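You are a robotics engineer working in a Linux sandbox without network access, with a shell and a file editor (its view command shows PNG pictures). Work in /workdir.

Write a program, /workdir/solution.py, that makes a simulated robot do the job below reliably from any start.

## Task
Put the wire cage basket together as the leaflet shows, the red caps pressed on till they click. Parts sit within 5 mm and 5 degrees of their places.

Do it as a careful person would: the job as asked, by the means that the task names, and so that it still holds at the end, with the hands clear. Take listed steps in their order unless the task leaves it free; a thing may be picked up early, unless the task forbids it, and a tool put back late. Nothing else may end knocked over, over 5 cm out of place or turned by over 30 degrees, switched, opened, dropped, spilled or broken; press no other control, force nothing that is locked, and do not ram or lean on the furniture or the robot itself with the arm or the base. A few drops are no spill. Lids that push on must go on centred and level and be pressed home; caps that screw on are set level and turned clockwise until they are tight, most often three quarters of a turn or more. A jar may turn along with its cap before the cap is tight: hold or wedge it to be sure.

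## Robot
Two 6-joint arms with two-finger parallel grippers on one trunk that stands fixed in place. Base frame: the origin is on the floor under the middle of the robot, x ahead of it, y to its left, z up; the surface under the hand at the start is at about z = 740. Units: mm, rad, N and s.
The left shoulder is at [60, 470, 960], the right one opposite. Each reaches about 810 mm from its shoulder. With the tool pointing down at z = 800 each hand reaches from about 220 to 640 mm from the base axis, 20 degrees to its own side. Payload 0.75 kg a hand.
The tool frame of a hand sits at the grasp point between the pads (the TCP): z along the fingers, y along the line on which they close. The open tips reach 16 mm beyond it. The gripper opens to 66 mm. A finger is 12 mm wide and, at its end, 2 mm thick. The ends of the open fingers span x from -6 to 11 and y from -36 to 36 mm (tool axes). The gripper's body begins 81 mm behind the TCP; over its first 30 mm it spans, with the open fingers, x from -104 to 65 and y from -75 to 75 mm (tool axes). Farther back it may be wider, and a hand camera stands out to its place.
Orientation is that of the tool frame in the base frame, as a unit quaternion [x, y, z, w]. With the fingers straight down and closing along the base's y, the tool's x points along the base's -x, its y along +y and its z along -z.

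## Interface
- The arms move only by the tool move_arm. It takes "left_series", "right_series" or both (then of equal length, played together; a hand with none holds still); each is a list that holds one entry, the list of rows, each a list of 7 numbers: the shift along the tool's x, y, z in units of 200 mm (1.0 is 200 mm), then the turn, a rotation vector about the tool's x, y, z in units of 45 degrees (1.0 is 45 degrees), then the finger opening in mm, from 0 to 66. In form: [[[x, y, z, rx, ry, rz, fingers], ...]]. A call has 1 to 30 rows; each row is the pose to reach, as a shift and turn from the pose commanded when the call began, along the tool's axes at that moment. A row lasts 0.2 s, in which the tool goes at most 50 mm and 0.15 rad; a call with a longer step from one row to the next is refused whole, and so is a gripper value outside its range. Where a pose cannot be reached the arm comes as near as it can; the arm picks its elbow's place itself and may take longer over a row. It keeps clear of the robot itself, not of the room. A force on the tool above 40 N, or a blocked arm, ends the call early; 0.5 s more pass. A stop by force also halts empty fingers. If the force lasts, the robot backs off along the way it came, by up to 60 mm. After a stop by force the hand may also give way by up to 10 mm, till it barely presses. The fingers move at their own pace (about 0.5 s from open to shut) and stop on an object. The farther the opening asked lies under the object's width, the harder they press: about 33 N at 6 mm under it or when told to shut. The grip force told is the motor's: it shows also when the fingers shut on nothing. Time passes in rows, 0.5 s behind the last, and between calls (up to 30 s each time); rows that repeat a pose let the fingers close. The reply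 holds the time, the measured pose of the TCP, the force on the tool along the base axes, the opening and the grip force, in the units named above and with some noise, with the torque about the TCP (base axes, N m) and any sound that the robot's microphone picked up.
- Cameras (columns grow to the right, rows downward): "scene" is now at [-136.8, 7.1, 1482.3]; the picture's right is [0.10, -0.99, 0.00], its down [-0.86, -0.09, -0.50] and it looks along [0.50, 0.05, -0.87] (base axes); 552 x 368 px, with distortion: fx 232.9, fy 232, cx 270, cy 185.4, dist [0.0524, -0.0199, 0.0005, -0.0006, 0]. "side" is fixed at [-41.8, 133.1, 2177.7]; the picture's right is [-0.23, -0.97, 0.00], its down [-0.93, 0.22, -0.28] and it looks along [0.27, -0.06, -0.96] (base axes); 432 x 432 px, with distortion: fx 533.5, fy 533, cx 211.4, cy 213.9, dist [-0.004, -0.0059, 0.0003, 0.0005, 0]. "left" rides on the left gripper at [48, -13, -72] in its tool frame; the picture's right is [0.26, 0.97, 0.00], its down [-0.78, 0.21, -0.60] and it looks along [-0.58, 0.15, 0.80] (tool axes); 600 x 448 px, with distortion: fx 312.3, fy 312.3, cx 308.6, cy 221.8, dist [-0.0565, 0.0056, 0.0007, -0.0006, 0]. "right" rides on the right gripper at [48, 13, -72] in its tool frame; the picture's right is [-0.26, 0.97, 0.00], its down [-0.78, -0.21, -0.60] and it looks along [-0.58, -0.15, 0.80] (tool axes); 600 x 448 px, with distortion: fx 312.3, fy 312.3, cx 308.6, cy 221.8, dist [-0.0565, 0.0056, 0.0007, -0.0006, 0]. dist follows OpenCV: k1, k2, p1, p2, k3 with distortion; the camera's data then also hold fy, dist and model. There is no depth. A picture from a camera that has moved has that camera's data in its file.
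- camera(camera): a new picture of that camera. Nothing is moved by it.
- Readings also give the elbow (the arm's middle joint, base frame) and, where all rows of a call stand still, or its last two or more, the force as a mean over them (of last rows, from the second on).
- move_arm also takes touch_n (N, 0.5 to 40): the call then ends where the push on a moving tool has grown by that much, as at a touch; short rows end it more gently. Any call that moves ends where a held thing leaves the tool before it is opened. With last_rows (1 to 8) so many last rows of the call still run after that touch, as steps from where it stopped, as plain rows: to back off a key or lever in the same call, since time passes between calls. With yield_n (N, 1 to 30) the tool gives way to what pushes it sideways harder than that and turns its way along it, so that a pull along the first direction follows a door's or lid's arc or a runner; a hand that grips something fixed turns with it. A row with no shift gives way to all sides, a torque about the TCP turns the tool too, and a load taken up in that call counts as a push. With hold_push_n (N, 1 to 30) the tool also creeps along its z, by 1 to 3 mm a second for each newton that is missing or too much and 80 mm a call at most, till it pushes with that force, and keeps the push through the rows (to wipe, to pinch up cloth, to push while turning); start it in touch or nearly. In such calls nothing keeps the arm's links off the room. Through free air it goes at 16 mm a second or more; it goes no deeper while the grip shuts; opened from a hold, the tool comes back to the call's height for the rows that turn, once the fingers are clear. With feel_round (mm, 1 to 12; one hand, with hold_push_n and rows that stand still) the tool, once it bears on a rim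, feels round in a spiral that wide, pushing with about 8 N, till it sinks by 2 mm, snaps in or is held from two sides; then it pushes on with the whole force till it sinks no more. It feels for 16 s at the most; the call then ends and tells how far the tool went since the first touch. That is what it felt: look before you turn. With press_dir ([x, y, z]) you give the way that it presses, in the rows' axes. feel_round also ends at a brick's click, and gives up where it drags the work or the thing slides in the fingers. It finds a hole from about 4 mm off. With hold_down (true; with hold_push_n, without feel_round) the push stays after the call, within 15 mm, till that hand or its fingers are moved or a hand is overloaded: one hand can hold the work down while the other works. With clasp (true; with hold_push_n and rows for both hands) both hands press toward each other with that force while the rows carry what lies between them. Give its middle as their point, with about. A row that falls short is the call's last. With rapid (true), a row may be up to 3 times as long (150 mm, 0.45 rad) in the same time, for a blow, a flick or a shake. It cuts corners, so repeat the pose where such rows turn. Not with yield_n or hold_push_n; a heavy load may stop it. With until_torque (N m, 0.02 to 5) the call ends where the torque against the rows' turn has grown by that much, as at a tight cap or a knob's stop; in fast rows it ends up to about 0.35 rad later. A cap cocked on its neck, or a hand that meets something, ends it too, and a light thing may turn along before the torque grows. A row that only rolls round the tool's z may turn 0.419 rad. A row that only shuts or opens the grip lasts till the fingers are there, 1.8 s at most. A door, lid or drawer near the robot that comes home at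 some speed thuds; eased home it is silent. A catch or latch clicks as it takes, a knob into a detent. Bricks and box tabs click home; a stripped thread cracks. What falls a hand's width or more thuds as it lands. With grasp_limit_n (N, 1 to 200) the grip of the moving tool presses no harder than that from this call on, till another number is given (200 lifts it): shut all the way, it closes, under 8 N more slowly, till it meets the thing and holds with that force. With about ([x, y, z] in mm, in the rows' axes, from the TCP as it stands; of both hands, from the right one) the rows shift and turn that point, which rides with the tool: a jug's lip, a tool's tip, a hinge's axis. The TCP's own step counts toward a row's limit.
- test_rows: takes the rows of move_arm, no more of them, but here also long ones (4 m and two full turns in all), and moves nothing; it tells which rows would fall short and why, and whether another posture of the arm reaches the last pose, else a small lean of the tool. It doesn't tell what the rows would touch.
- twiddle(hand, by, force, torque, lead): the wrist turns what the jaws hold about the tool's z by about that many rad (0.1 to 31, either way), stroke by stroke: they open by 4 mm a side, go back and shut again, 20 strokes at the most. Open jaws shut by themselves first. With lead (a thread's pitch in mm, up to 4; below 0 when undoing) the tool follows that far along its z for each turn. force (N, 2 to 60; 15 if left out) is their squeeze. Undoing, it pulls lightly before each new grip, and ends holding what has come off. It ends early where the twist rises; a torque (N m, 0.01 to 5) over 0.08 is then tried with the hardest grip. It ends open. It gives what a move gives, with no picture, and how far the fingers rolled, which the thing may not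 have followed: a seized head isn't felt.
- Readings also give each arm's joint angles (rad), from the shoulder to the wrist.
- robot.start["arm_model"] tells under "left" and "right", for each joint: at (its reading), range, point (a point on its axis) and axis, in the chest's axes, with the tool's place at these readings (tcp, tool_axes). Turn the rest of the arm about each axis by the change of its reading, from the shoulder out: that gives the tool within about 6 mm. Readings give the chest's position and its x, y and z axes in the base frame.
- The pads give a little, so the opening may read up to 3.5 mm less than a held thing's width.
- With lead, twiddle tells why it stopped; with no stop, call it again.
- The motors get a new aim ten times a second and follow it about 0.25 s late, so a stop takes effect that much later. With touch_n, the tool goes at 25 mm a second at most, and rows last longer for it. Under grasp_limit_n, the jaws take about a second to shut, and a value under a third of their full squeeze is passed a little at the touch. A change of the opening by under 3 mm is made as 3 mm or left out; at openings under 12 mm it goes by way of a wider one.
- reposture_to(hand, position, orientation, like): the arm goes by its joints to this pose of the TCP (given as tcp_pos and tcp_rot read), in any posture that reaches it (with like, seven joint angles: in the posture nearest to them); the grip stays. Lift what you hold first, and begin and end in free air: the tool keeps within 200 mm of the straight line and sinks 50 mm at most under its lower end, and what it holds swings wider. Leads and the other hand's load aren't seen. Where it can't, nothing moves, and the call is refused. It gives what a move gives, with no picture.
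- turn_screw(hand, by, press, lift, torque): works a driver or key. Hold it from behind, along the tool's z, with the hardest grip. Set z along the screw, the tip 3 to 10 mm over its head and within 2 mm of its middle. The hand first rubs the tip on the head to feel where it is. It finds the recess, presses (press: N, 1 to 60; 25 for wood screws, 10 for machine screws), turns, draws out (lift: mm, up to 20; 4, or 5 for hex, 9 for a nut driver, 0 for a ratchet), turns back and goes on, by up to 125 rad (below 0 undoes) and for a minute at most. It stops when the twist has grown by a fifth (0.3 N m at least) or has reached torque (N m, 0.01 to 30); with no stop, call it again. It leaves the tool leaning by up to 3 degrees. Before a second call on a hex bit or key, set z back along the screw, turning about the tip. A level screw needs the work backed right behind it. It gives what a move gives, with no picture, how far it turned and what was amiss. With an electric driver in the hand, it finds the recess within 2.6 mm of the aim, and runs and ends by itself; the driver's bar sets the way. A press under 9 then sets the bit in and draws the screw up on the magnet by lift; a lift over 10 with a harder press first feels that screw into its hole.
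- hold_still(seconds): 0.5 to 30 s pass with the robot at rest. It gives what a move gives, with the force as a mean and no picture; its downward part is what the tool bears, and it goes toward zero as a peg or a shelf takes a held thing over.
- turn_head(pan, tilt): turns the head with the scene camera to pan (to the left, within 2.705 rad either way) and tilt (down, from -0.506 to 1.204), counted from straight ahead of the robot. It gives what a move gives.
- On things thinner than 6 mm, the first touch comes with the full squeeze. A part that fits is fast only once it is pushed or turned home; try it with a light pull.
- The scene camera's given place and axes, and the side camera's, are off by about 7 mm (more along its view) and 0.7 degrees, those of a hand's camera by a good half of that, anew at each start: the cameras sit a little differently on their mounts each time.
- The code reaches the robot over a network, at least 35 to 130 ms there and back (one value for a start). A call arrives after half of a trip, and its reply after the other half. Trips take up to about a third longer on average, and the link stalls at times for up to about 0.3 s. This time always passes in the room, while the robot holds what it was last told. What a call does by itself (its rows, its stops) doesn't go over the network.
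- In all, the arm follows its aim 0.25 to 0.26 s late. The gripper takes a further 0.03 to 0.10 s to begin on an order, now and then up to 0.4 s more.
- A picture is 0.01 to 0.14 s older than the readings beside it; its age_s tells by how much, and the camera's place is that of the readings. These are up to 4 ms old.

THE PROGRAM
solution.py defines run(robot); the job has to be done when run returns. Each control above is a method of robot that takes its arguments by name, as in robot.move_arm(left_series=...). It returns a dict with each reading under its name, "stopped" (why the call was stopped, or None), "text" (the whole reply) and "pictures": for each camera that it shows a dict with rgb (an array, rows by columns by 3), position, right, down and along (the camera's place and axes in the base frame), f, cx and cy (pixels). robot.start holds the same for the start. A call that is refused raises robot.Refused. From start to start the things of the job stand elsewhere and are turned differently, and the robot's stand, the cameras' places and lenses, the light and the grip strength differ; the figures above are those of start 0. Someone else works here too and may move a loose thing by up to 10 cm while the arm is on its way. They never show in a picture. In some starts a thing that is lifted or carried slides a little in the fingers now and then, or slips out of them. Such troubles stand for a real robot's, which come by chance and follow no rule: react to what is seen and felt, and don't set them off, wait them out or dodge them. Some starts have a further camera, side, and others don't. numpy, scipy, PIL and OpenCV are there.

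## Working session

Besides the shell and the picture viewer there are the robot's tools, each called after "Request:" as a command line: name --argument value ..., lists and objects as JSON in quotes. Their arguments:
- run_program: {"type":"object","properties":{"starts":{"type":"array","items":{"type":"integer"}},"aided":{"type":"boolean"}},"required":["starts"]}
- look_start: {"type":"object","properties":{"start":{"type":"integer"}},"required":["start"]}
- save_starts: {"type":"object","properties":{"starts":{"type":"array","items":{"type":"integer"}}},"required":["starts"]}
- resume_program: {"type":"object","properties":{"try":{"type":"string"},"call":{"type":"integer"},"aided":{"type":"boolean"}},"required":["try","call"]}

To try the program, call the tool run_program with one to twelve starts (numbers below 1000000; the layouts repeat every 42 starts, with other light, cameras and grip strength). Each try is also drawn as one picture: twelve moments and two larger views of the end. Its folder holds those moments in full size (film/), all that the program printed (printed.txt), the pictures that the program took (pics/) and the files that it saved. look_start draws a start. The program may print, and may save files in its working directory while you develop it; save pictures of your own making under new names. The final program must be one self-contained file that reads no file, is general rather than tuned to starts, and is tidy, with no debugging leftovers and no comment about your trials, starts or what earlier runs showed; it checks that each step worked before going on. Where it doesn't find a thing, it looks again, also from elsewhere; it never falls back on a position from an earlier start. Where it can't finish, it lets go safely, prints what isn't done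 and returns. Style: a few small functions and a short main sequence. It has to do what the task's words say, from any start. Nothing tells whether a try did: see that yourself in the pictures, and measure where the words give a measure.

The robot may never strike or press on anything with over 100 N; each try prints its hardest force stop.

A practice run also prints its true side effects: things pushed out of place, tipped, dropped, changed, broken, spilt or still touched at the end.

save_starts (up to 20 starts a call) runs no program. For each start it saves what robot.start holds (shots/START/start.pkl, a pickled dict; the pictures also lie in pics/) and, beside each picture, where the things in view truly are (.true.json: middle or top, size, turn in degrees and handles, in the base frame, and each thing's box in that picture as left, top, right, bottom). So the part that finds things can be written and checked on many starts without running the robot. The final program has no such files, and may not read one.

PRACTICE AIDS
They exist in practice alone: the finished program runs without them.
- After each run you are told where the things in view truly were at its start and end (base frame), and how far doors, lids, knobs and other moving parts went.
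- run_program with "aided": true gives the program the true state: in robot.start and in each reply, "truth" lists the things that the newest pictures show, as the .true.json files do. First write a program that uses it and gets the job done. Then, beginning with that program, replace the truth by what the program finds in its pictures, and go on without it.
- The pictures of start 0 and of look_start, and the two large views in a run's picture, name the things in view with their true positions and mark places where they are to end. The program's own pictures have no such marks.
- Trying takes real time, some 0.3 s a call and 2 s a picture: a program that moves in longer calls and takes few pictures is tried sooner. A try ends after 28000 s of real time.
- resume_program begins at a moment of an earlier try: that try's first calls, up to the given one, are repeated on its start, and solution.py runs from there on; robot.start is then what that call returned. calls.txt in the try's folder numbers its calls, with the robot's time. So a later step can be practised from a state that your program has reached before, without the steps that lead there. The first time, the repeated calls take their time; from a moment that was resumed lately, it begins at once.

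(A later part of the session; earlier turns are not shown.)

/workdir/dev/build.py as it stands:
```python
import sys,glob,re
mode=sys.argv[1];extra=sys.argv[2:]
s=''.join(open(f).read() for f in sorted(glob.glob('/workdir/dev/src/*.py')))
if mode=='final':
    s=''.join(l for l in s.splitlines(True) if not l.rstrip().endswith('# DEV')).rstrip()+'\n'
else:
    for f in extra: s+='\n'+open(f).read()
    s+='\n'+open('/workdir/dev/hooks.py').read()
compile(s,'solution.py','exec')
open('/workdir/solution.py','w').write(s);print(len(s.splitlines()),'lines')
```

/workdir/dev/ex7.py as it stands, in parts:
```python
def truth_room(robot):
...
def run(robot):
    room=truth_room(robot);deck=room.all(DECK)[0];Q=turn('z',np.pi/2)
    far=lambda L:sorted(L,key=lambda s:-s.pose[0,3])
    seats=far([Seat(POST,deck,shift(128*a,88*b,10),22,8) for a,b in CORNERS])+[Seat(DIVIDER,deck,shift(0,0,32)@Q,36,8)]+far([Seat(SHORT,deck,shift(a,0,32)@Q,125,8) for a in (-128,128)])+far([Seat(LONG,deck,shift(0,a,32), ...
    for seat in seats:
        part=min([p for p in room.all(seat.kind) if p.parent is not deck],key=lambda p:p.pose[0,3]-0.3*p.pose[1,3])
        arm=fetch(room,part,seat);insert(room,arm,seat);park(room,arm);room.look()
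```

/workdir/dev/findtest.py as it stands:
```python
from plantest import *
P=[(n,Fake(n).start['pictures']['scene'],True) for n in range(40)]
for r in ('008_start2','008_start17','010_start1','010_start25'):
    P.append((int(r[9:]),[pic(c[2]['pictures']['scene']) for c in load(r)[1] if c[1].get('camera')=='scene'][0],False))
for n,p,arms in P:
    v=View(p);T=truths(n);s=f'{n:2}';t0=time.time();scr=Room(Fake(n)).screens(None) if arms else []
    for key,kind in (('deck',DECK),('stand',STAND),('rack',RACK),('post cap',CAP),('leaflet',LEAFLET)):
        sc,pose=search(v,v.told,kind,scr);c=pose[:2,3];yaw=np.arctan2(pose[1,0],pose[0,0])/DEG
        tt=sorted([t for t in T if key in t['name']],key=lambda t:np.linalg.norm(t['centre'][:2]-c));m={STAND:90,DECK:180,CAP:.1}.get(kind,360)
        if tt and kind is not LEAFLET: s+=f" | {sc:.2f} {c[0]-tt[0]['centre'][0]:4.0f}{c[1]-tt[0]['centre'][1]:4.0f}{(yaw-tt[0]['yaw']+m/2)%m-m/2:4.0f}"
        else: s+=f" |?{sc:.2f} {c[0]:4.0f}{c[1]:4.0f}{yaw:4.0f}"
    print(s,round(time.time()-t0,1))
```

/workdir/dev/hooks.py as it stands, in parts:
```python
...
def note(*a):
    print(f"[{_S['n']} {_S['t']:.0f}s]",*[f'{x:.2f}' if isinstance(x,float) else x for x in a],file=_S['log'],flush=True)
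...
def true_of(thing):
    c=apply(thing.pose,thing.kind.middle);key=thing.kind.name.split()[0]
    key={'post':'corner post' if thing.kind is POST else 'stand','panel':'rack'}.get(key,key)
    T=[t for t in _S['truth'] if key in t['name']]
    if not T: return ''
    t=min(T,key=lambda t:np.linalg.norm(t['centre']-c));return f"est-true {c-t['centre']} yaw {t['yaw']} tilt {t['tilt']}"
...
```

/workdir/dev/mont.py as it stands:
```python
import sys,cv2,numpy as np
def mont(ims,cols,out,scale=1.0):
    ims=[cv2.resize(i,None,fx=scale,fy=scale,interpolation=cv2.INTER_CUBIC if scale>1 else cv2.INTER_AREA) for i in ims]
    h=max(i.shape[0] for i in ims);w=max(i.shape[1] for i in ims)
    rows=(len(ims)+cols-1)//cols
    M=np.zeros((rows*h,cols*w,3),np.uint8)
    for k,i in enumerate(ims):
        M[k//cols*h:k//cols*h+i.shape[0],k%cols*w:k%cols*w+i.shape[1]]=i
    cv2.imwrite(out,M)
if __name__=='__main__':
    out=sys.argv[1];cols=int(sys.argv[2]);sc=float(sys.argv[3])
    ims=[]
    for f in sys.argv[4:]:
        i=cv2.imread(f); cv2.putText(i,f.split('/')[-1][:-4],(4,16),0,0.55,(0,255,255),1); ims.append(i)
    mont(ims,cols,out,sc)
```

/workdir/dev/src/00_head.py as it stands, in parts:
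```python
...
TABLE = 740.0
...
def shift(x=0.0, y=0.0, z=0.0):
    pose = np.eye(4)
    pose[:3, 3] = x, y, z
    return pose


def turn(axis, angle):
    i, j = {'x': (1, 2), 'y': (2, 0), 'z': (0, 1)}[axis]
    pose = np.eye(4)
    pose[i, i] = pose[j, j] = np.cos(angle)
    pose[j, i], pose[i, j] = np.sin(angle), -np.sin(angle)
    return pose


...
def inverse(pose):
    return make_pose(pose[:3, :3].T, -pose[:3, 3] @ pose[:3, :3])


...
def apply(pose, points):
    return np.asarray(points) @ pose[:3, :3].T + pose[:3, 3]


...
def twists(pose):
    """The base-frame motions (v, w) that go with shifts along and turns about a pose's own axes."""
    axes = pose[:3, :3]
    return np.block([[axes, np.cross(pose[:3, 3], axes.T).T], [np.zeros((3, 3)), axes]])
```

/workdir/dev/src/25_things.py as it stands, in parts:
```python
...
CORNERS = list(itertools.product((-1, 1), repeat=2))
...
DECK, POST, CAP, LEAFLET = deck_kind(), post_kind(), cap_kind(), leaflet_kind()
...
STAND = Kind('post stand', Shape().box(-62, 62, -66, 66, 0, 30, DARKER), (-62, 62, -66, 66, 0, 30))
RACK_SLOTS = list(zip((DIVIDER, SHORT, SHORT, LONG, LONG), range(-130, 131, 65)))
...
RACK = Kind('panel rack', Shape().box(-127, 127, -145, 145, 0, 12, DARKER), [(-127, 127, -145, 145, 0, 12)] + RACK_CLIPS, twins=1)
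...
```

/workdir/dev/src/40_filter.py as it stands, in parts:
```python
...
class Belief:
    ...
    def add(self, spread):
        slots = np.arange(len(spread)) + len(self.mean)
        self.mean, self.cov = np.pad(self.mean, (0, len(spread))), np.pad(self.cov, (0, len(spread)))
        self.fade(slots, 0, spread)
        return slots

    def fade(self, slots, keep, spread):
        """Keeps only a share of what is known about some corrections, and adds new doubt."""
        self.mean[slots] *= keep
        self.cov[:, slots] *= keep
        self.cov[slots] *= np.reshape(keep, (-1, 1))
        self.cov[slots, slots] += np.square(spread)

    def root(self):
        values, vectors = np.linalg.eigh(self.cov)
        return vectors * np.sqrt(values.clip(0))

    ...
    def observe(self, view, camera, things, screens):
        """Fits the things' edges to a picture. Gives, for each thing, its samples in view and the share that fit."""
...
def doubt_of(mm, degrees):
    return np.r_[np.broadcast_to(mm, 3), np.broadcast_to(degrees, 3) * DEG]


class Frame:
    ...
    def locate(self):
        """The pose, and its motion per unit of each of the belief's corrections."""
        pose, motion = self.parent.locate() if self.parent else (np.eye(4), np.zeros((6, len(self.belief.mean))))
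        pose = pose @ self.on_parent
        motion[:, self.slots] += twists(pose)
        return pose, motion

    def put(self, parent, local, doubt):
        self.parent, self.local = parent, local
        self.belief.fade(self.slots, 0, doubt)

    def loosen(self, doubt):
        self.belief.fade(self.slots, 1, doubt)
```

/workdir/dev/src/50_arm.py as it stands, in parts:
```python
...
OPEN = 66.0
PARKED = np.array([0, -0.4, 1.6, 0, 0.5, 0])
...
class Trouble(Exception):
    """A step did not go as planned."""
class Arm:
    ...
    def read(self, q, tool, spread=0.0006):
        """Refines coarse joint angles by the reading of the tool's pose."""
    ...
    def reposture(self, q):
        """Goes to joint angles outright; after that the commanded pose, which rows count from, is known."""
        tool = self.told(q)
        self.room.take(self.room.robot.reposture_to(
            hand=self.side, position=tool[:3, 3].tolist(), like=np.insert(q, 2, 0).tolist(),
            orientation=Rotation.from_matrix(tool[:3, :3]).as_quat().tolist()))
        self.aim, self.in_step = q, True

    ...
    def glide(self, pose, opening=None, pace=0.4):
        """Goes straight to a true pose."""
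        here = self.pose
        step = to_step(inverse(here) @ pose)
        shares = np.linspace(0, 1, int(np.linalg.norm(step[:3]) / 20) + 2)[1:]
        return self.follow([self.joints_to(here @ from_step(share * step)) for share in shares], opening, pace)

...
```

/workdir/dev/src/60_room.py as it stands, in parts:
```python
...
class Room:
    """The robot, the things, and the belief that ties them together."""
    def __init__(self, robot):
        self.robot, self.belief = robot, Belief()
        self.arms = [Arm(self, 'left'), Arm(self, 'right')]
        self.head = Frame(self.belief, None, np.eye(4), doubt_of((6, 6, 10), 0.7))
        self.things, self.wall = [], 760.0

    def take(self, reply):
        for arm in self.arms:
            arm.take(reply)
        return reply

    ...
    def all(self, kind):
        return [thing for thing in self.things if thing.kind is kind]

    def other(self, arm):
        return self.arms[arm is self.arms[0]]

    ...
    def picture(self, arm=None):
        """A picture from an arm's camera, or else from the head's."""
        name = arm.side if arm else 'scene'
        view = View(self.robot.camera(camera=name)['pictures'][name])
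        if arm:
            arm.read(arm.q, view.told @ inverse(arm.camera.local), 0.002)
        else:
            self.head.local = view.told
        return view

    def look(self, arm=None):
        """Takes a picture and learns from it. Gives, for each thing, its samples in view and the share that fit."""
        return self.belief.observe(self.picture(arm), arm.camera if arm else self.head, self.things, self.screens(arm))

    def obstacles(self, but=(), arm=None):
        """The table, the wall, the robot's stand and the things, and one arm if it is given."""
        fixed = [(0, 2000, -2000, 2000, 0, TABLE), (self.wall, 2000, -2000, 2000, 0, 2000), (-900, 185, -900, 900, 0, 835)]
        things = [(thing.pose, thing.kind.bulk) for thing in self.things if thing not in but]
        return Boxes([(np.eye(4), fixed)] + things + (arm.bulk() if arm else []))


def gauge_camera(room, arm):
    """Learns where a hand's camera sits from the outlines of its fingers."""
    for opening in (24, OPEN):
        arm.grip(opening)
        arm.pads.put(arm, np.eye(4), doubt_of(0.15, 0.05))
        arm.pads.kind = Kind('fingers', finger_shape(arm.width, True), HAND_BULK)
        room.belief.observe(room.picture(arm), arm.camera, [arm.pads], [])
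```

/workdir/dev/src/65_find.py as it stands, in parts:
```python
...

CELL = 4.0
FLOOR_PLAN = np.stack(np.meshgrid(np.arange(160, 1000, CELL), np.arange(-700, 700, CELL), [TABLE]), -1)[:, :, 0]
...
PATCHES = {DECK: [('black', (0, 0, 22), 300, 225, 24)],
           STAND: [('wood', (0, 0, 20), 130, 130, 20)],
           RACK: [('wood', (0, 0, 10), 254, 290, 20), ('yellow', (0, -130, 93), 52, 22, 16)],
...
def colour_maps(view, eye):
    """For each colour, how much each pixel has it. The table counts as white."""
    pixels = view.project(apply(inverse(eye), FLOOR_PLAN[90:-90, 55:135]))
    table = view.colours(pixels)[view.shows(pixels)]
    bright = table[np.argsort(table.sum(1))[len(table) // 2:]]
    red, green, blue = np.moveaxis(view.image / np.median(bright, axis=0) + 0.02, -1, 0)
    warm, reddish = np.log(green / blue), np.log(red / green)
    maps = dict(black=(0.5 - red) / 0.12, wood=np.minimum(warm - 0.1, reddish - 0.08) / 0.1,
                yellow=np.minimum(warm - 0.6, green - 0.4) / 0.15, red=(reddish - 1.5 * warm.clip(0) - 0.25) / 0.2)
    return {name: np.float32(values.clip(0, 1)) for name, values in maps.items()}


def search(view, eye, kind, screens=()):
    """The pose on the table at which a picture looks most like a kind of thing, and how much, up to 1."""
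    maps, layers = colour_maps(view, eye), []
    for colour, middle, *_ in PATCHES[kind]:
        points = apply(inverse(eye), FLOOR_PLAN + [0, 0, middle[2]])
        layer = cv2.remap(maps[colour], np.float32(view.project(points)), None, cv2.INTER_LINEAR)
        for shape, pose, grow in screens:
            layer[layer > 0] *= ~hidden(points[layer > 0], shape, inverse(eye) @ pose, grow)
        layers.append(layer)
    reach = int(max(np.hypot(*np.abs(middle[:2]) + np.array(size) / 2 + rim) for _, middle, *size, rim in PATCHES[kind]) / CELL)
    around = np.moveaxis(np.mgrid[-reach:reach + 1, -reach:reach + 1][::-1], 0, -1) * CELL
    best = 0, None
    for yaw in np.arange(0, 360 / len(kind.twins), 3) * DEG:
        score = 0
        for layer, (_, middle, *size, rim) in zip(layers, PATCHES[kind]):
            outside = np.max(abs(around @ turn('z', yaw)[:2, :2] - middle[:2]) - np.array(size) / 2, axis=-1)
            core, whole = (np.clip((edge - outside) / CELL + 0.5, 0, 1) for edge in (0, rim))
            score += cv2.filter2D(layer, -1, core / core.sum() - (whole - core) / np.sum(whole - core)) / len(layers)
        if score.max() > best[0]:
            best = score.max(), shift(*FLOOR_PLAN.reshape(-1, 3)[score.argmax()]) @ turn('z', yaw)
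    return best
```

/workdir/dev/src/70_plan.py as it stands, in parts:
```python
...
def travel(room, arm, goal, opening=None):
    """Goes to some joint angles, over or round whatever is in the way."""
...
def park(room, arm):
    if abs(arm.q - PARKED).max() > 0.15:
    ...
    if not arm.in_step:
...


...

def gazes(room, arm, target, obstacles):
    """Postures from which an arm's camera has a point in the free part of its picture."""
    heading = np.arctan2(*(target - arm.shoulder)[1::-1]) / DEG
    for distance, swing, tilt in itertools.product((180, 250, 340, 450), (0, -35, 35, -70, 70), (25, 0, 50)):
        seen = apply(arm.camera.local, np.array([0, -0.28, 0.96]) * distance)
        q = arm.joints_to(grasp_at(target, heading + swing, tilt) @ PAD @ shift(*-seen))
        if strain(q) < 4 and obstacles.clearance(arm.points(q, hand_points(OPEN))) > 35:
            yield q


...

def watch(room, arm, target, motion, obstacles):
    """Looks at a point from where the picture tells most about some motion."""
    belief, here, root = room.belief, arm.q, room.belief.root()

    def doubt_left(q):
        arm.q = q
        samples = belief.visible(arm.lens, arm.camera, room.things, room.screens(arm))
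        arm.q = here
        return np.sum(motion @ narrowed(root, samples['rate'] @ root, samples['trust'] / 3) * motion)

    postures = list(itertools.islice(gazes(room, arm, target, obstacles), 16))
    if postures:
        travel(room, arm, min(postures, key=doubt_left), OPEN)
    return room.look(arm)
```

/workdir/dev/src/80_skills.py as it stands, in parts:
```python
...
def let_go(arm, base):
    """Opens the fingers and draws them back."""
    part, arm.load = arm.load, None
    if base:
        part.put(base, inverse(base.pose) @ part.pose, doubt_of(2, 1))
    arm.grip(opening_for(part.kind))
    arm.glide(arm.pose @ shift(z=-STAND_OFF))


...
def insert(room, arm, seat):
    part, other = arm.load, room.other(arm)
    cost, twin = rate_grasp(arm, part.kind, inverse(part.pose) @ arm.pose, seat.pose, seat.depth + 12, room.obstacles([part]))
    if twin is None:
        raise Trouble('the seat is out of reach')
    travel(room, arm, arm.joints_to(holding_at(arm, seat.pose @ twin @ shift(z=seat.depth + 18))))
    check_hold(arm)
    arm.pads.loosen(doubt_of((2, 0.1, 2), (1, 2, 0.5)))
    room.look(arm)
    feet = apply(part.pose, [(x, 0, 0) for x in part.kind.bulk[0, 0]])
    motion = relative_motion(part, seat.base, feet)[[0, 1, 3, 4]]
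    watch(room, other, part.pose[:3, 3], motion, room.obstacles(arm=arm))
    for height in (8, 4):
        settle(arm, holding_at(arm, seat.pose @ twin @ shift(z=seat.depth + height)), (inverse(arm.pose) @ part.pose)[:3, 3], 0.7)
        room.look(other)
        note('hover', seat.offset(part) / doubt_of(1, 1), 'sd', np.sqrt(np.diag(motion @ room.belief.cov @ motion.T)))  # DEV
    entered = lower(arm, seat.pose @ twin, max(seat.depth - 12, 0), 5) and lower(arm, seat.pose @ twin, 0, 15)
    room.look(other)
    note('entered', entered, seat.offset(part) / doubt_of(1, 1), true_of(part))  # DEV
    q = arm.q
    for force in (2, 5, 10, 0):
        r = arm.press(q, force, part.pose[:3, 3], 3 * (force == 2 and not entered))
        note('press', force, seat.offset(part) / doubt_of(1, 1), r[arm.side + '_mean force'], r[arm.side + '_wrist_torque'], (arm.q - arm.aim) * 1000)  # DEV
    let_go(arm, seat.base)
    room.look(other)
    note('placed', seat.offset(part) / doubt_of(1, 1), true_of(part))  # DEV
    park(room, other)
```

```bash
cd /workdir/dev; python3 - <<'E'
p='/workdir/dev/src/65_find.py';s=open(p).read()
s=s.replace("        score = 0\n","        score = 1\n")
s=s.replace("            score += cv2.filter2D(layer, -1, core / core.sum() - (whole - core) / np.sum(whole - core)) / len(layers)\n",
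"            kernel = core / core.sum() - 2 * (whole - core) / np.sum(whole - core)\n            score *= cv2.filter2D(layer, -1, kernel, borderType=cv2.BORDER_REPLICATE).clip(0) ** (1 / len(layers))\n")
s=s.replace("STAND: [('wood', (0, 0, 20)","STAND: [('wood', (0, 0, 14)").replace("CELL = 4.0","CELL = 5.0").replace("[90:-90, 55:135]","[70:-70, 44:108]")
open(p,'w').write(s)
E
sed -i 's/for n in range(40)/for n in range(0,40,2)/' findtest.py; python3 findtest.py
```

```text
 0 | 0.66   17  -3   0 | 0.38    2 -11  -5 | 0.59   10  -1   0 | 0.72   12  -7   0 |?0.10  415-400  51 1.8
 2 | 0.61    7  -6  -2 |?0.49  520-300   3 | 0.49    7  -5   0 | 0.69    3  -4  -0 |?0.52  710 -35 -93 1.8
 4 | 0.74   10   0   0 | 0.47    2   0   0 | 0.65   12  -2  -0 | 0.74    8  -2   0 |?0.26  610 -30 -90 1.8
 6 | 0.71   -2   5   0 |?0.40  525-200  87 | 0.61    5   7   0 | 0.72   -9  12   0 |?0.69  640  75 -90 1.9
 8 | 0.59   12   3   0 |?0.43  675-315  87 | 0.53    3   7   3 | 0.70    9   0  -0 |?0.67  710 -20 -90 1.8
10 | 0.64  -19   3   2 |?0.42  605-330  81 |?0.43  525 335 -90 | 0.67  -22   5   0 |?0.38  725 -25 -90 1.8
12 | 0.76   -4   0  -1 | 0.48  -15   5   3 | 0.56  -13   0   1 | 0.70   -5   3   0 |?0.58  640   0 -90 1.7
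14 | 0.58    6  10   0 |?0.50  560-235   6 | 0.46   -6  12   1 | 0.72   -1   4  -0 |?0.59  750  85 -90 1.7
16 | 0.78    6 -12   0 | 0.44   -3  -8   3 | 0.72    0 -12   1 | 0.72    6  -8   0 |?0.42  585-110 -90 1.6
18 | 0.66   -1  -6  -3 | 0.42  -22   2   1 | 0.58    1  -9  -1 | 0.72    0  -4  -0 |?0.13  660 390 144 1.8
20 | 0.77   -1   8  -1 | 0.49  -12   8   0 | 0.57    1  10  -1 | 0.72   -4   7   0 |?0.23  595 -20 -90 1.8
22 | 0.54  -12  13  -1 |?0.33  555-205  45 | 0.43   -2   9  -2 | 0.70   -8   9  -0 |?0.24  685 190 -90 1.7
24 | 0.69   -1   5   1 |?0.41  520-175  84 | 0.52   -3   4  -1 | 0.72   -7   4   0 |?0.68  645  75 -90 1.7
26 | 0.65   11  11   0 |?0.48  550-345  84 | 0.58    9  11   0 | 0.68    7  17   0 |?0.13  165-525 -63 1.7
28 | 0.82    3 -10   0 | 0.47   -7 -11  -3 | 0.61   11 -10   0 | 0.69    3  -9  -0 |?0.22  685 230 138 1.7
30 | 0.58   11   1  -1 | 0.13  -11 752  -4 | 0.49    3  -7  -1 | 0.70    4  -4   0 |?0.42  705  85 -90 1.8
32 | 0.86   -9  -7   1 | 0.35  -14 -10   0 | 0.66   -8 -11   0 | 0.72   -6  -8  -0 |?0.22  585 100 -90 1.7
34 | 0.72  -11  -9  -2 | 0.40  -19  -1   4 | 0.62   -9 -17  -1 | 0.75   -6  -9  -0 |?0.12  605 340 144 1.6
36 | 0.65    8 -13  -1 |?0.44  630-300  12 |?0.48  535 290 -87 | 0.64    2 -11   0 |?0.59  755 -55 -90 1.6
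38 | 0.66   -6 -13  -3 | 0.35  -24 -11   3 | 0.53   -4 -11  -1 | 0.67   -3  -9   0 |?0.11  350 415 -27 1.5
 2 | 0.63   12  -6  -2 |?0.47  520-300   3 | 0.47   12  -5   0 | 0.72    3  -4  -0 |?0.62  710 -30 -93 1.5
17 | 0.70    4   8  -1 | 0.48  -13   8   2 | 0.51   -5   8  -0 | 0.71   -1   6   0 |?0.64  695 160 -90 1.5
 1 | 0.59    4  31   1 | 0.40  -17  27   2 | 0.51   -7  29  -2 | 0.71   -5  25   0 |?0.47  605 110 -87 1.5
25 | 0.75   11  21  -1 | 0.49   -5  29  -4 | 0.55    2  20   2 | 0.72    8  24   0 |?0.58  655 -50 -90 1.5
```

```bash
cd /workdir/dev; python3 - <<'E'
p='/workdir/dev/src/40_filter.py';s=open(p).read()
s=s.replace('''    def root(self):''','''    def tie(self, slots, rate):
        """Starts some corrections anew from nought, as following the others at a rate."""
        self.mean[slots] = 0
        self.cov[slots] = rate @ self.cov
        self.cov[:, slots] = self.cov @ rate.T

    def root(self):''')
s=s.replace('''    def put(self, parent, local, doubt):
        self.parent, self.local = parent, local
        self.belief.fade(self.slots, 0, doubt)
''','''    def put(self, parent, local, doubt, motion=None):
        """Sets the pose anew. Besides its own doubt it may have that of a motion."""
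        self.parent, self.local = parent, local
        self.belief.mean[self.slots] = 0
        self.belief.tie(self.slots, twists(inverse(self.pose)) @ (0 * self.belief.cov[:6] if motion is None else motion))
        self.loosen(doubt)

    def hang_on(self, parent, doubt):
        self.put(parent, inverse(parent.pose) @ self.pose, doubt, self.locate()[1] - parent.locate()[1])
''')
open(p,'w').write(s)
p='/workdir/dev/src/60_room.py';s=open(p).read()
s=s.replace("doubt_of((6, 6, 10), 0.7)","doubt_of((8, 8, 12), 0.9)")
s=s.replace('''        return view

''','''        return view, arm.camera if arm else self.head

''').replace("self.picture(arm), arm.camera if arm else self.head, self","*self.picture(arm), self").replace("room.picture(arm), arm.camera,","*room.picture(arm),")
open(p,'w').write(s)
p='/workdir/dev/src/70_plan.py';s=open(p).read()
s=s.replace("def gazes(room, arm, target, obstacles):","def gazes(arm, target, distances, obstacles):").replace("itertools.product((180, 250, 340, 450),","itertools.product(distances,")
s=s.replace("def watch(room, arm, target, motion, obstacles):","def watch(room, arm, target, motion, distances=(180, 250, 340, 450)):")
s=s.replace("gazes(room, arm, target, obstacles), 16","gazes(arm, target, distances, room.obstacles(arm=room.other(arm))), 16")
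open(p,'w').write(s)
p='/workdir/dev/src/80_skills.py';s=open(p).read()
s=s.replace("motion, room.obstacles(arm=arm))","motion)")
s=s.replace("part.put(base, inverse(base.pose) @ part.pose, doubt_of(2, 1))","part.hang_on(base, doubt_of(1.5, 1))")
open(p,'w').write(s)
E
cat > src/75_survey.py <<'E'


# ---------------------------------------------------------------- getting to know the room

def lookouts(room):
    """Readies one camera after another to look over the table: the head's, then the hands' from several places."""
    yield None
    yield None
    for arm in room.arms[::-1]:
        for x, y in ((620, 300), (380, 330), (330, 60), (560, 60)):
            target = np.array([x, y * np.sign(arm.shoulder[1]), TABLE])
            for q in itertools.islice(gazes(arm, target, (450, 520), room.obstacles()), 1):
                travel(room, arm, q, OPEN)
                yield arm
        park(room, arm)


def set_found(thing, camera, pose):
    """Stands a thing where a camera saw it on the table; it shares that camera's error."""
    eye, motion = camera.locate()
    ray, motion = pose[:3, 3] - eye[:3, 3], twists(shift(*-pose[:3, 3])) @ motion
    motion[:3] -= np.outer(ray / ray[2], motion[2])
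    motion[3:5] = 0
    doubt = doubt_of((3, 3, 0.2), 0.05) if thing.kind is CAP else doubt_of((8, 8, 0.2), (0.05, 0.05, 3))
    thing.put(None, pose, doubt, twists(shift(*pose[:3, 3])) @ motion)


def find(room, kind):
    """Looks for a kind of thing till it is found."""
    for viewer in lookouts(room):
        view, camera = room.picture(viewer)
        screens = room.screens(viewer) + [(thing.kind.far, thing.pose, 3) for thing in room.things]
        score, pose = search(view, camera.pose, kind, screens)
        note('find', kind.name, float(score))  # DEV
        if score > 0.25:
            thing = room.add(kind, None, pose, doubt_of(0, 0))
            set_found(thing, camera, pose)
            return thing
    raise Trouble(f'no {kind.name} is to be seen')


def square_up(room, arm, stand):
    """The stand is nearly square: tries it both ways round and keeps the way that fits a picture better."""
    belief, picture, screens = room.belief, room.picture(arm), room.screens(arm)
    before, tries = (belief.mean, belief.cov, stand.local), []
    for angle in (0, np.pi / 2):
        belief.mean, belief.cov, stand.local = map(np.copy, before)
        stand.put(None, stand.pose @ turn('z', angle), doubt_of(0, 0), stand.locate()[1])
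        fits = belief.observe(*picture, room.things, screens)
        tries.append((sum(fits[thing][1] for thing in [stand] + room.all(POST)), belief.mean, belief.cov, stand.local))
    note('square', tries[0][0], tries[1][0])  # DEV
    _, belief.mean, belief.cov, stand.local = max(tries, key=lambda entry: entry[0])


def survey(room):
    """Parks the arms, finds the things, and learns each arm's errors from a few looks at them. Gives the deck."""
    for arm in room.arms:
        arm.glide(shift(z=max(5, TABLE + 300 - arm.pose[2, 3])) @ arm.pose)
        arm.reposture(PARKED)
        gauge_camera(room, arm)
    room.take(room.robot.turn_head(pan=0.0, tilt=0.85))
    deck, rack, stand, _ = (find(room, kind) for kind in (DECK, RACK, STAND, LEAFLET))
    for kind, y in RACK_SLOTS:
        room.add(kind, rack, shift(0, y, 12), doubt_of((1, 0.7, 0.3), (1.5, 0.2, 0.4)))
    room.belief.observe(*room.picture(), [thing for thing in room.things if thing is not stand], room.screens(None))
    for sx, sy in CORNERS:
        room.add(POST, stand, shift(36 * sx, 40 * sy, 8), doubt_of(0.4, 0.6))
    room.wall = room.all(LEAFLET)[0].pose[0, 3] + 190
    for holder in (stand, rack):
        arm = min(room.arms, key=lambda arm: abs(arm.shoulder[1] - holder.pose[1, 3]))
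        errors = np.eye(len(room.belief.mean))[arm.offsets]
        for thing in (holder, deck, deck, holder):
            turn_to(room, arm, apply(thing.pose, (0, 0, 50)), errors, (340, 450))
            if thing is stand and not room.squared:
                square_up(room, arm, stand);room.squared=1
            else:
                room.look(arm)
        park(room, arm)
    return deck
E
python3 - <<'E'
p='/workdir/dev/src/70_plan.py';s=open(p).read()
s=s.replace("def watch(","def turn_to(").replace('"""Looks at a point from where the picture tells','"""Brings an arm\'s camera to where its picture of a point tells').replace("    return room.look(arm)\n","")
open(p,'w').write(s)
p='/workdir/dev/src/80_skills.py';s=open(p).read()
s=s.replace("    watch(room, other, part.pose[:3, 3], motion)\n","    turn_to(room, other, part.pose[:3, 3], motion)\n    room.look(other)\n")
open(p,'w').write(s)
p='/workdir/dev/ex7.py';s=open(p).read()
s=s[s.index('def run'):].replace("room=truth_room(robot);deck=room.all(DECK)[0];Q=turn('z',np.pi/2)","room=Room(robot);room.squared=0;deck=survey(room);Q=turn('z',np.pi/2);room.look()\n    for t in room.things: note(t.kind.name,true_of(t))")
open(p,'w').write(s)
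E
python3 build.py dev ex7.py
```

```text
1251 lines
```

Request:
run_program --starts '[1]' --aided true

```text
start 1: the program ran to its end; ended at 172 s after 108 calls; force stops 0; side effects: cage post3 is still touched; picture: runs/011_start1/film.png
truly, at the start (base frame, mm): basket deck middle [456.0, 74.0, 774.0], turned -88.0 degrees; corner post middle [530.0, -159.0, 825.0], turned -95.0 degrees; corner post middle [524.0, -231.0, 825.0], turned -95.0 degrees; corner post middle [450.0, -152.0, 825.0], turned -95.0 degrees; corner post middle [444.0, -224.0, 825.0], turned -95.0 degrees; long wire panel middle [537.0, 411.0, 813.0], turned -94.0 degrees; long wire panel middle [472.0, 416.0, 813.0], turned -94.0 degrees; short wire panel middle [408.0, 421.0, 813.0], turned -94.0 degrees; short wire panel middle [343.0, 426.0, 813.0], turned -94.0 degrees; low wire divider middle [278.0, 431.0, 800.0], turned -94.0 degrees; post cap middle [378.0, -290.0, 749.0], turned 89.0 degrees; post cap middle [457.0, -313.0, 749.0], turned 33.0 degrees; post cap middle [625.0, -218.0, 749.0], turned -134.0 degrees; post cap middle [285.0, -40.0, 749.0], turned 16.0 degrees; post stand middle [487.0, -192.0, 755.0], turned -95.0 degrees; panel rack middle [407.0, 421.0, 765.0], turned -94.0 degrees
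truly, at the end (base frame, mm): basket deck middle [456.0, 74.0, 774.0], turned -88.0 degrees; corner post middle [529.0, -160.0, 825.0], turned -95.0 degrees; corner post middle [524.0, -232.0, 825.0], turned -95.0 degrees; corner post middle [548.0, -51.0, 827.0], turned -177.0 degrees; corner post middle [316.0, -21.0, 1037.0], turned -119.0 degrees; long wire panel middle [537.0, 411.0, 813.0], turned -94.0 degrees; long wire panel middle [472.0, 416.0, 813.0], turned -94.0 degrees; short wire panel middle [408.0, 421.0, 813.0], turned -94.0 degrees; short wire panel middle [343.0, 426.0, 813.0], turned -94.0 degrees; low wire divider middle [278.0, 431.0, 800.0], turned -94.0 degrees; post cap middle [378.0, -290.0, 749.0], turned 89.0 degrees; post cap middle [457.0, -313.0, 749.0], turned 33.0 degrees; post cap middle [625.0, -218.0, 749.0], turned -134.0 degrees; post cap middle [285.0, -40.0, 749.0], turned 16.0 degrees; post stand middle [487.0, -193.0, 755.0], turned -95.0 degrees; leaflet middle [694.0, 82.0, 873.0], turned -87.0 degrees
truly, parts that move: light switch rocker turns from -7 (shut) to 7 (open) degrees: 7 at the start, 7 to 7 on the way, 7 at the end
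1, in run
    try: _run(_Tap(robot))
         ~~~~^^^^^^^^^^^^^
  File "solution.py", line 1200, in run
    arm=fetch(room,part,seat);insert(room,arm,seat);park(room,arm);room.look()
  File "solution.py", line 1145, in fetch
    take_hold(room, holds[1][0], part, holds[1][1])
    ~~~~~~~~~^^^^^^^^^^^^^^^^^^^^^^^^^^^^^^^^^^^^^^
  File "solution.py", line 1109, in take_hold
    check_hold(arm)
    ~~~~~~~~~~^^^^^
  File "solution.py", line 1092, in check_hold
    raise Trouble(f'the {arm.side} hand does not hold the {arm.load.kind.name}')
<run_path>.Trouble: the left hand does not hold the post
```

```bash
cd /workdir; cut -c1-200 runs/011_start1/log.txt | sed 's/  */ /g' | head -110
```

```text
[4 4s] look left fi0:129/91
[6 6s] look left fi0:133/93
[10 12s] look right fi0:126/91
[12 13s] look right fi0:131/93
[14 14s] find deck 0.61
[15 14s] find panel rack 0.49
[16 14s] find post stand 0.39
[17 14s] find leaflet 0.51
[18 14s] look head de0:114/76(d20) ra1:35/95(d14) le2:72/95(d23) di3:22/83(d18) sh4:23/74(d16) sh5:22/77(d14) lo6:25/86(d13) lo7:24/89(d10)
[20 22s] look right de0:34/38(d18) st2:82/68(d25) le3:63/26(d17) sh6:39/27(d18) lo7:39/9(d18) po9:105/73(d24) po10:162/83(d21) po11:44/30(d28) po12:65/80(d25)
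[20 22s] look right de0:39/17(d13) st2:79/16(d29) le3:51/16(d14) di4:4/0(d12) sh5:6/29(d12) sh6:36/19(d12) lo7:51/10(d12) po9:13/7(d29) po10:87/54(d29) po11:61/64(d29) po12:146/43(d30)
[20 22s] square 3.35 1.84
[23 31s] look right de0:410/67(d16) ra1:61/74(d16) st2:52/51(d10) le3:96/73(d18) sh6:9/70(d17) lo7:50/72(d17) lo8:26/64(d16) po9:55/45(d9) po11:49/76(d9) po12:137/83(d11)
[25 34s] look right de0:360/53(d3) ra1:52/57(d3) st2:24/52 le3:127/55(d3) lo7:50/24(d3) lo8:95/18(d3) po9:37/31 po10:60/22 po11:71/30 po12:101/57
[27 38s] look right de0:63/49(d4) st2:82/58(d4) le3:66/62(d4) lo7:45/5(d3) lo8:56/23(d3) po9:162/77(d4) po10:133/74(d4) po11:109/64(d4) po12:43/42(d4)
[30 47s] look left de0:72/20(d5) ra1:116/13(d7) st2:9/51(d5) le3:37/44(d5) di4:75/21(d7) sh5:111/32(d7) sh6:114/36(d7) lo7:178/34(d6) lo8:130/41(d8) po9:10/79(d5) po10:9/74(d5) po11:20/65(d5) po12:2
[33 57s] look left de0:410/32 ra1:53/16 st2:71/28 le3:89/37 sh6:15/1 lo7:117/40 lo8:143/41 po9:15/5 po10:128/15 po11:60/16 po12:102/21
[35 60s] look left de0:355/34 ra1:72/14 st2:47/35 le3:106/40 sh5:20/14 sh6:80/40 lo7:145/44 lo8:111/57 po10:22/31 po12:18/16
[37 64s] look left de0:293/25 ra1:65/26 st2:33/27 le3:55/37 di4:111/35(d3) sh5:102/40 sh6:131/32 lo7:211/31 lo8:148/59 po9:16/54 po10:23/38 po11:36/53 po12:41/27
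[39 68s] look head de0:113/74 ra1:35/94 st2:18/76 le3:72/91 di4:24/78 sh5:24/75 sh6:22/68 lo7:25/85 lo8:24/81 po9:11/47 po10:15/42 po11:11/44 po12:15/82
[39 68s] deck est-true [ 4.3 -11.5 -18.6] yaw -88.0 tilt 0
[39 68s] panel rack 
[39 68s] post stand 
[39 68s] leaflet 
[39 68s] divider est-true [ 0.1 -16.6 0.4] yaw -94.0 tilt 1
[39 68s] short panel est-true [ 0.6 -15.1 0.7] yaw -94.0 tilt 1
[39 68s] short panel est-true [ -0.7 -17.2 1.1] yaw -94.0 tilt 1
[39 68s] long panel est-true [ -0.6 -16.6 1.1] yaw -94.0 tilt 1
[39 68s] long panel est-true [ -1.1 -16. 1.5] yaw -94.0 tilt 1
[39 68s] post est-true [-0.6 -9.9 0.9] yaw -95.0 tilt 0
[39 68s] post est-true [-0.3 -6.4 0.8] yaw -95.0 tilt 0
[39 68s] post est-true [ 0.2 -10.5 1. ] yaw -95.0 tilt 0
[39 68s] post est-true [ 3.6 -11.3 0.6] yaw -95.0 tilt 0
[39 68s] plan post 0.47 right at 0,125 lean 40 roll 0 tilt 40
[41 73s] look right de0:262/32 ra1:25/30 st2:4/45 le3:107/62 sh5:42/15 sh6:44/20 lo7:61/7 lo8:68/20 po9:85/36 po10:111/13 po11:204/71 po12:129/24
[43 75s] look right de0:153/23 ra1:13/48 st2:5/57 le3:103/54 sh6:45/21 lo7:65/29 lo8:69/22 po9:35/40 po10:165/13 po11:200/66 po12:88/27
[45 78s] settle 1 [-0.8 0.9 0.2 0.5 0.3 0.2]
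[46 79s] gripped 27.40
[51 84s] look right de0:208/39 ra1:20/60 le3:48/55 po11:227/68 po12:182/79
[51 84s] tight route right -2.04
[54 96s] look right le3:95/74 po11:71/80 po12:175/78(d9)
[56 100s] look left de0:227/25 st2:38/8 le3:79/35 po9:10/35 po10:31/75 po11:39/14 po12:94/37
[61 106s] settle 5 [ 0.7 0.7 1. 0. -0.1 0. ]
[62 106s] look left de0:217/27 st2:37/7 le3:82/37 po9:6/24 po10:21/75 po11:35/12 po12:90/28
[62 106s] hover [-1.3 0.8 29. 0.2 0.1 -0.4] sd [0.3 0.6 0.3 0.6]
[67 112s] settle 5 [ 0.7 0.4 -0.4 -0.2 -0.5 -0.1]
[68 112s] look left de0:216/27 st2:37/7 le3:82/35 po9:6/19 po10:20/74 po11:32/12 po12:91/25
[68 112s] hover [-1. 0.2 26.9 0.5 -0.1 -0.1] sd [0.3 0.6 0.3 0.6]
[69 114s] lower [ 3.1 -0. 24.2 0.2 -0.2 -0. ] [-5.6 9.5 8.5 3.3 -3.5 1.7]
[70 115s] lower [-0. -1.4 18.3 -0.3 0.2 -0.2] [-4.1 12.1 5.1 -0. -3.2 2.4]
[71 116s] lower [-0.8 -2.1 13.4 -0.5 0.4 -0.1] [-3.6 11.6 0.8 8.3 9.5 -6.2]
[72 117s] lower [ 0.1 -1.7 11. -0.6 0.2 0.2] [ -4.1 8.8 4.1 5.6 7. -10.6]
[73 118s] lower [ 0.5 -1.2 1.2 -0.6 0.4 0.2] [ -5.4 8.5 1.5 7.2 7.3 -14.5]
[74 118s] look left de0:211/29 st2:31/2 le3:82/36 po11:15/15 po12:78/18
[74 118s] entered True [-1.4 -0.5 1.1 0.5 0.6 0.2] est-true [ 2.6 -15.7 0.1] yaw -177.0 tilt 1
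[75 120s] press 2 [-1.2 -1.2 0.9 0.3 0.6 0.2] [0.47, 0.86, 8.8] [0.01, -0.15, -0.04] [ -3.6 3.8 -10.5 -5.4 -2.9 -5.3]
[76 122s] press 5 [-1.5 -0.5 0.7 0.4 0.4 -0.2] [4.09, 4.58, 12.48] [0.06, -0.21, -0.06] [ -3.7 -8.4 -12.8 -12.9 -7.1 4.3]
[77 123s] press 10 [-2.1 1.1 0.2 0.4 0.5 -0.4] [-0.05, 0.4, 19.03] [0.12, -0.37, 0.11] [ -1.4 -25.6 -21. -25.3 -8.8 8.1]
[78 126s] press 0 [-2.6 1.3 1.5 0.7 0.7 -0. ] [-3.16, -3.9, -0.46] [-0.19, 0.27, -0.13] [-3. 16.1 6.2 7.5 8.5 -8.7]
[81 129s] look left de0:210/31 st2:36/5 le3:81/37 po9:8/4 po10:11/45 po11:41/16 po12:110/27
[81 129s] placed [-2. 2.4 -0.5 0.9 2.1 -0.7] est-true [ 1.3 -13.6 -0.4] yaw -177.0 tilt 0
[84 138s] look head de0:110/74 ra1:35/94 st2:18/70 le3:70/91 di4:23/79 sh5:24/76 sh6:22/68 lo7:25/85 lo8:24/82 po9:11/33 po10:16/44 po11:14/50 po12:16/60
[84 138s] plan post 7.39 [('right', 'at 0,125 lean 30 roll 0 tilt 30'), ('left', 'at 0,80 lean 80 roll 0 tilt 80')] [330. 0. 940.]
[86 143s] look right de0:301/46 ra1:29/50 st2:25/42 le3:52/59 di4:8/24 sh5:53/15 sh6:46/20 lo7:59/3 lo8:67/20 po9:224/69 po10:149/27 po11:150/79 po12:138/82(d3)
[88 144s] look right de0:205/52 ra1:21/53 st2:28/46 le3:53/63 sh6:46/20 lo7:62/4 lo8:70/20 po9:255/73 po10:171/25 po11:103/82 po12:152/85
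[90 147s] settle 1 [-0.3 1. -0. 0.5 0.1 0.2]
[91 148s] gripped 27.30
[96 154s] look right de0:62/55 ra1:6/48 st2:16/69 le3:49/66 lo8:72/22 po9:234/75 po10:274/84 po11:132/86 po12:11/75
[99 162s] look left po10:142/17
[101 164s] look left po10:164/11
[107 171s] settle 5 [-0.4 -0.3 0.6 0.4 -0.2 -0.1]
[108 172s] gripped 0.00
[108 172s] Traceback (most recent call last):
 File "solution.py", line 1231, in run
 try: _run(_Tap(robot))
 ~~~~^^^^^^^^^^^^^
 File "solution.py", line 1200, in run
 arm=fetch(room,part,seat);insert(room,arm,seat);park(room,arm);room.look()
 File "solution.py", line 1145, in fetch
 take_hold(room, holds[1][0], part, holds[1][1])
 ~~~~~~~~~^^^^^^^^^^^^^^^^^^^^^^^^^^^^^^^^^^^^^^
 File "solution.py", line 1109, in take_hold
 check_hold(arm)
 ~~~~~~~~~~^^^^^
 File "solution.py", line 1092, in check_hold
 raise Trouble(f'the {arm.side} hand does not hold the {arm.load.kind.name}')
<run_path>.Trouble: the left hand does not hold the post

[108 172s] END wall 158.51 cpu 10.03
```

```bash
cd /workdir/runs/011_start1; python3 ../../dev/mont.py /tmp/m.png 3 1 o0023.jpg o0025.jpg o0027.jpg o0030.jpg o0033.jpg o0099.jpg
```

```text
(no output)
```

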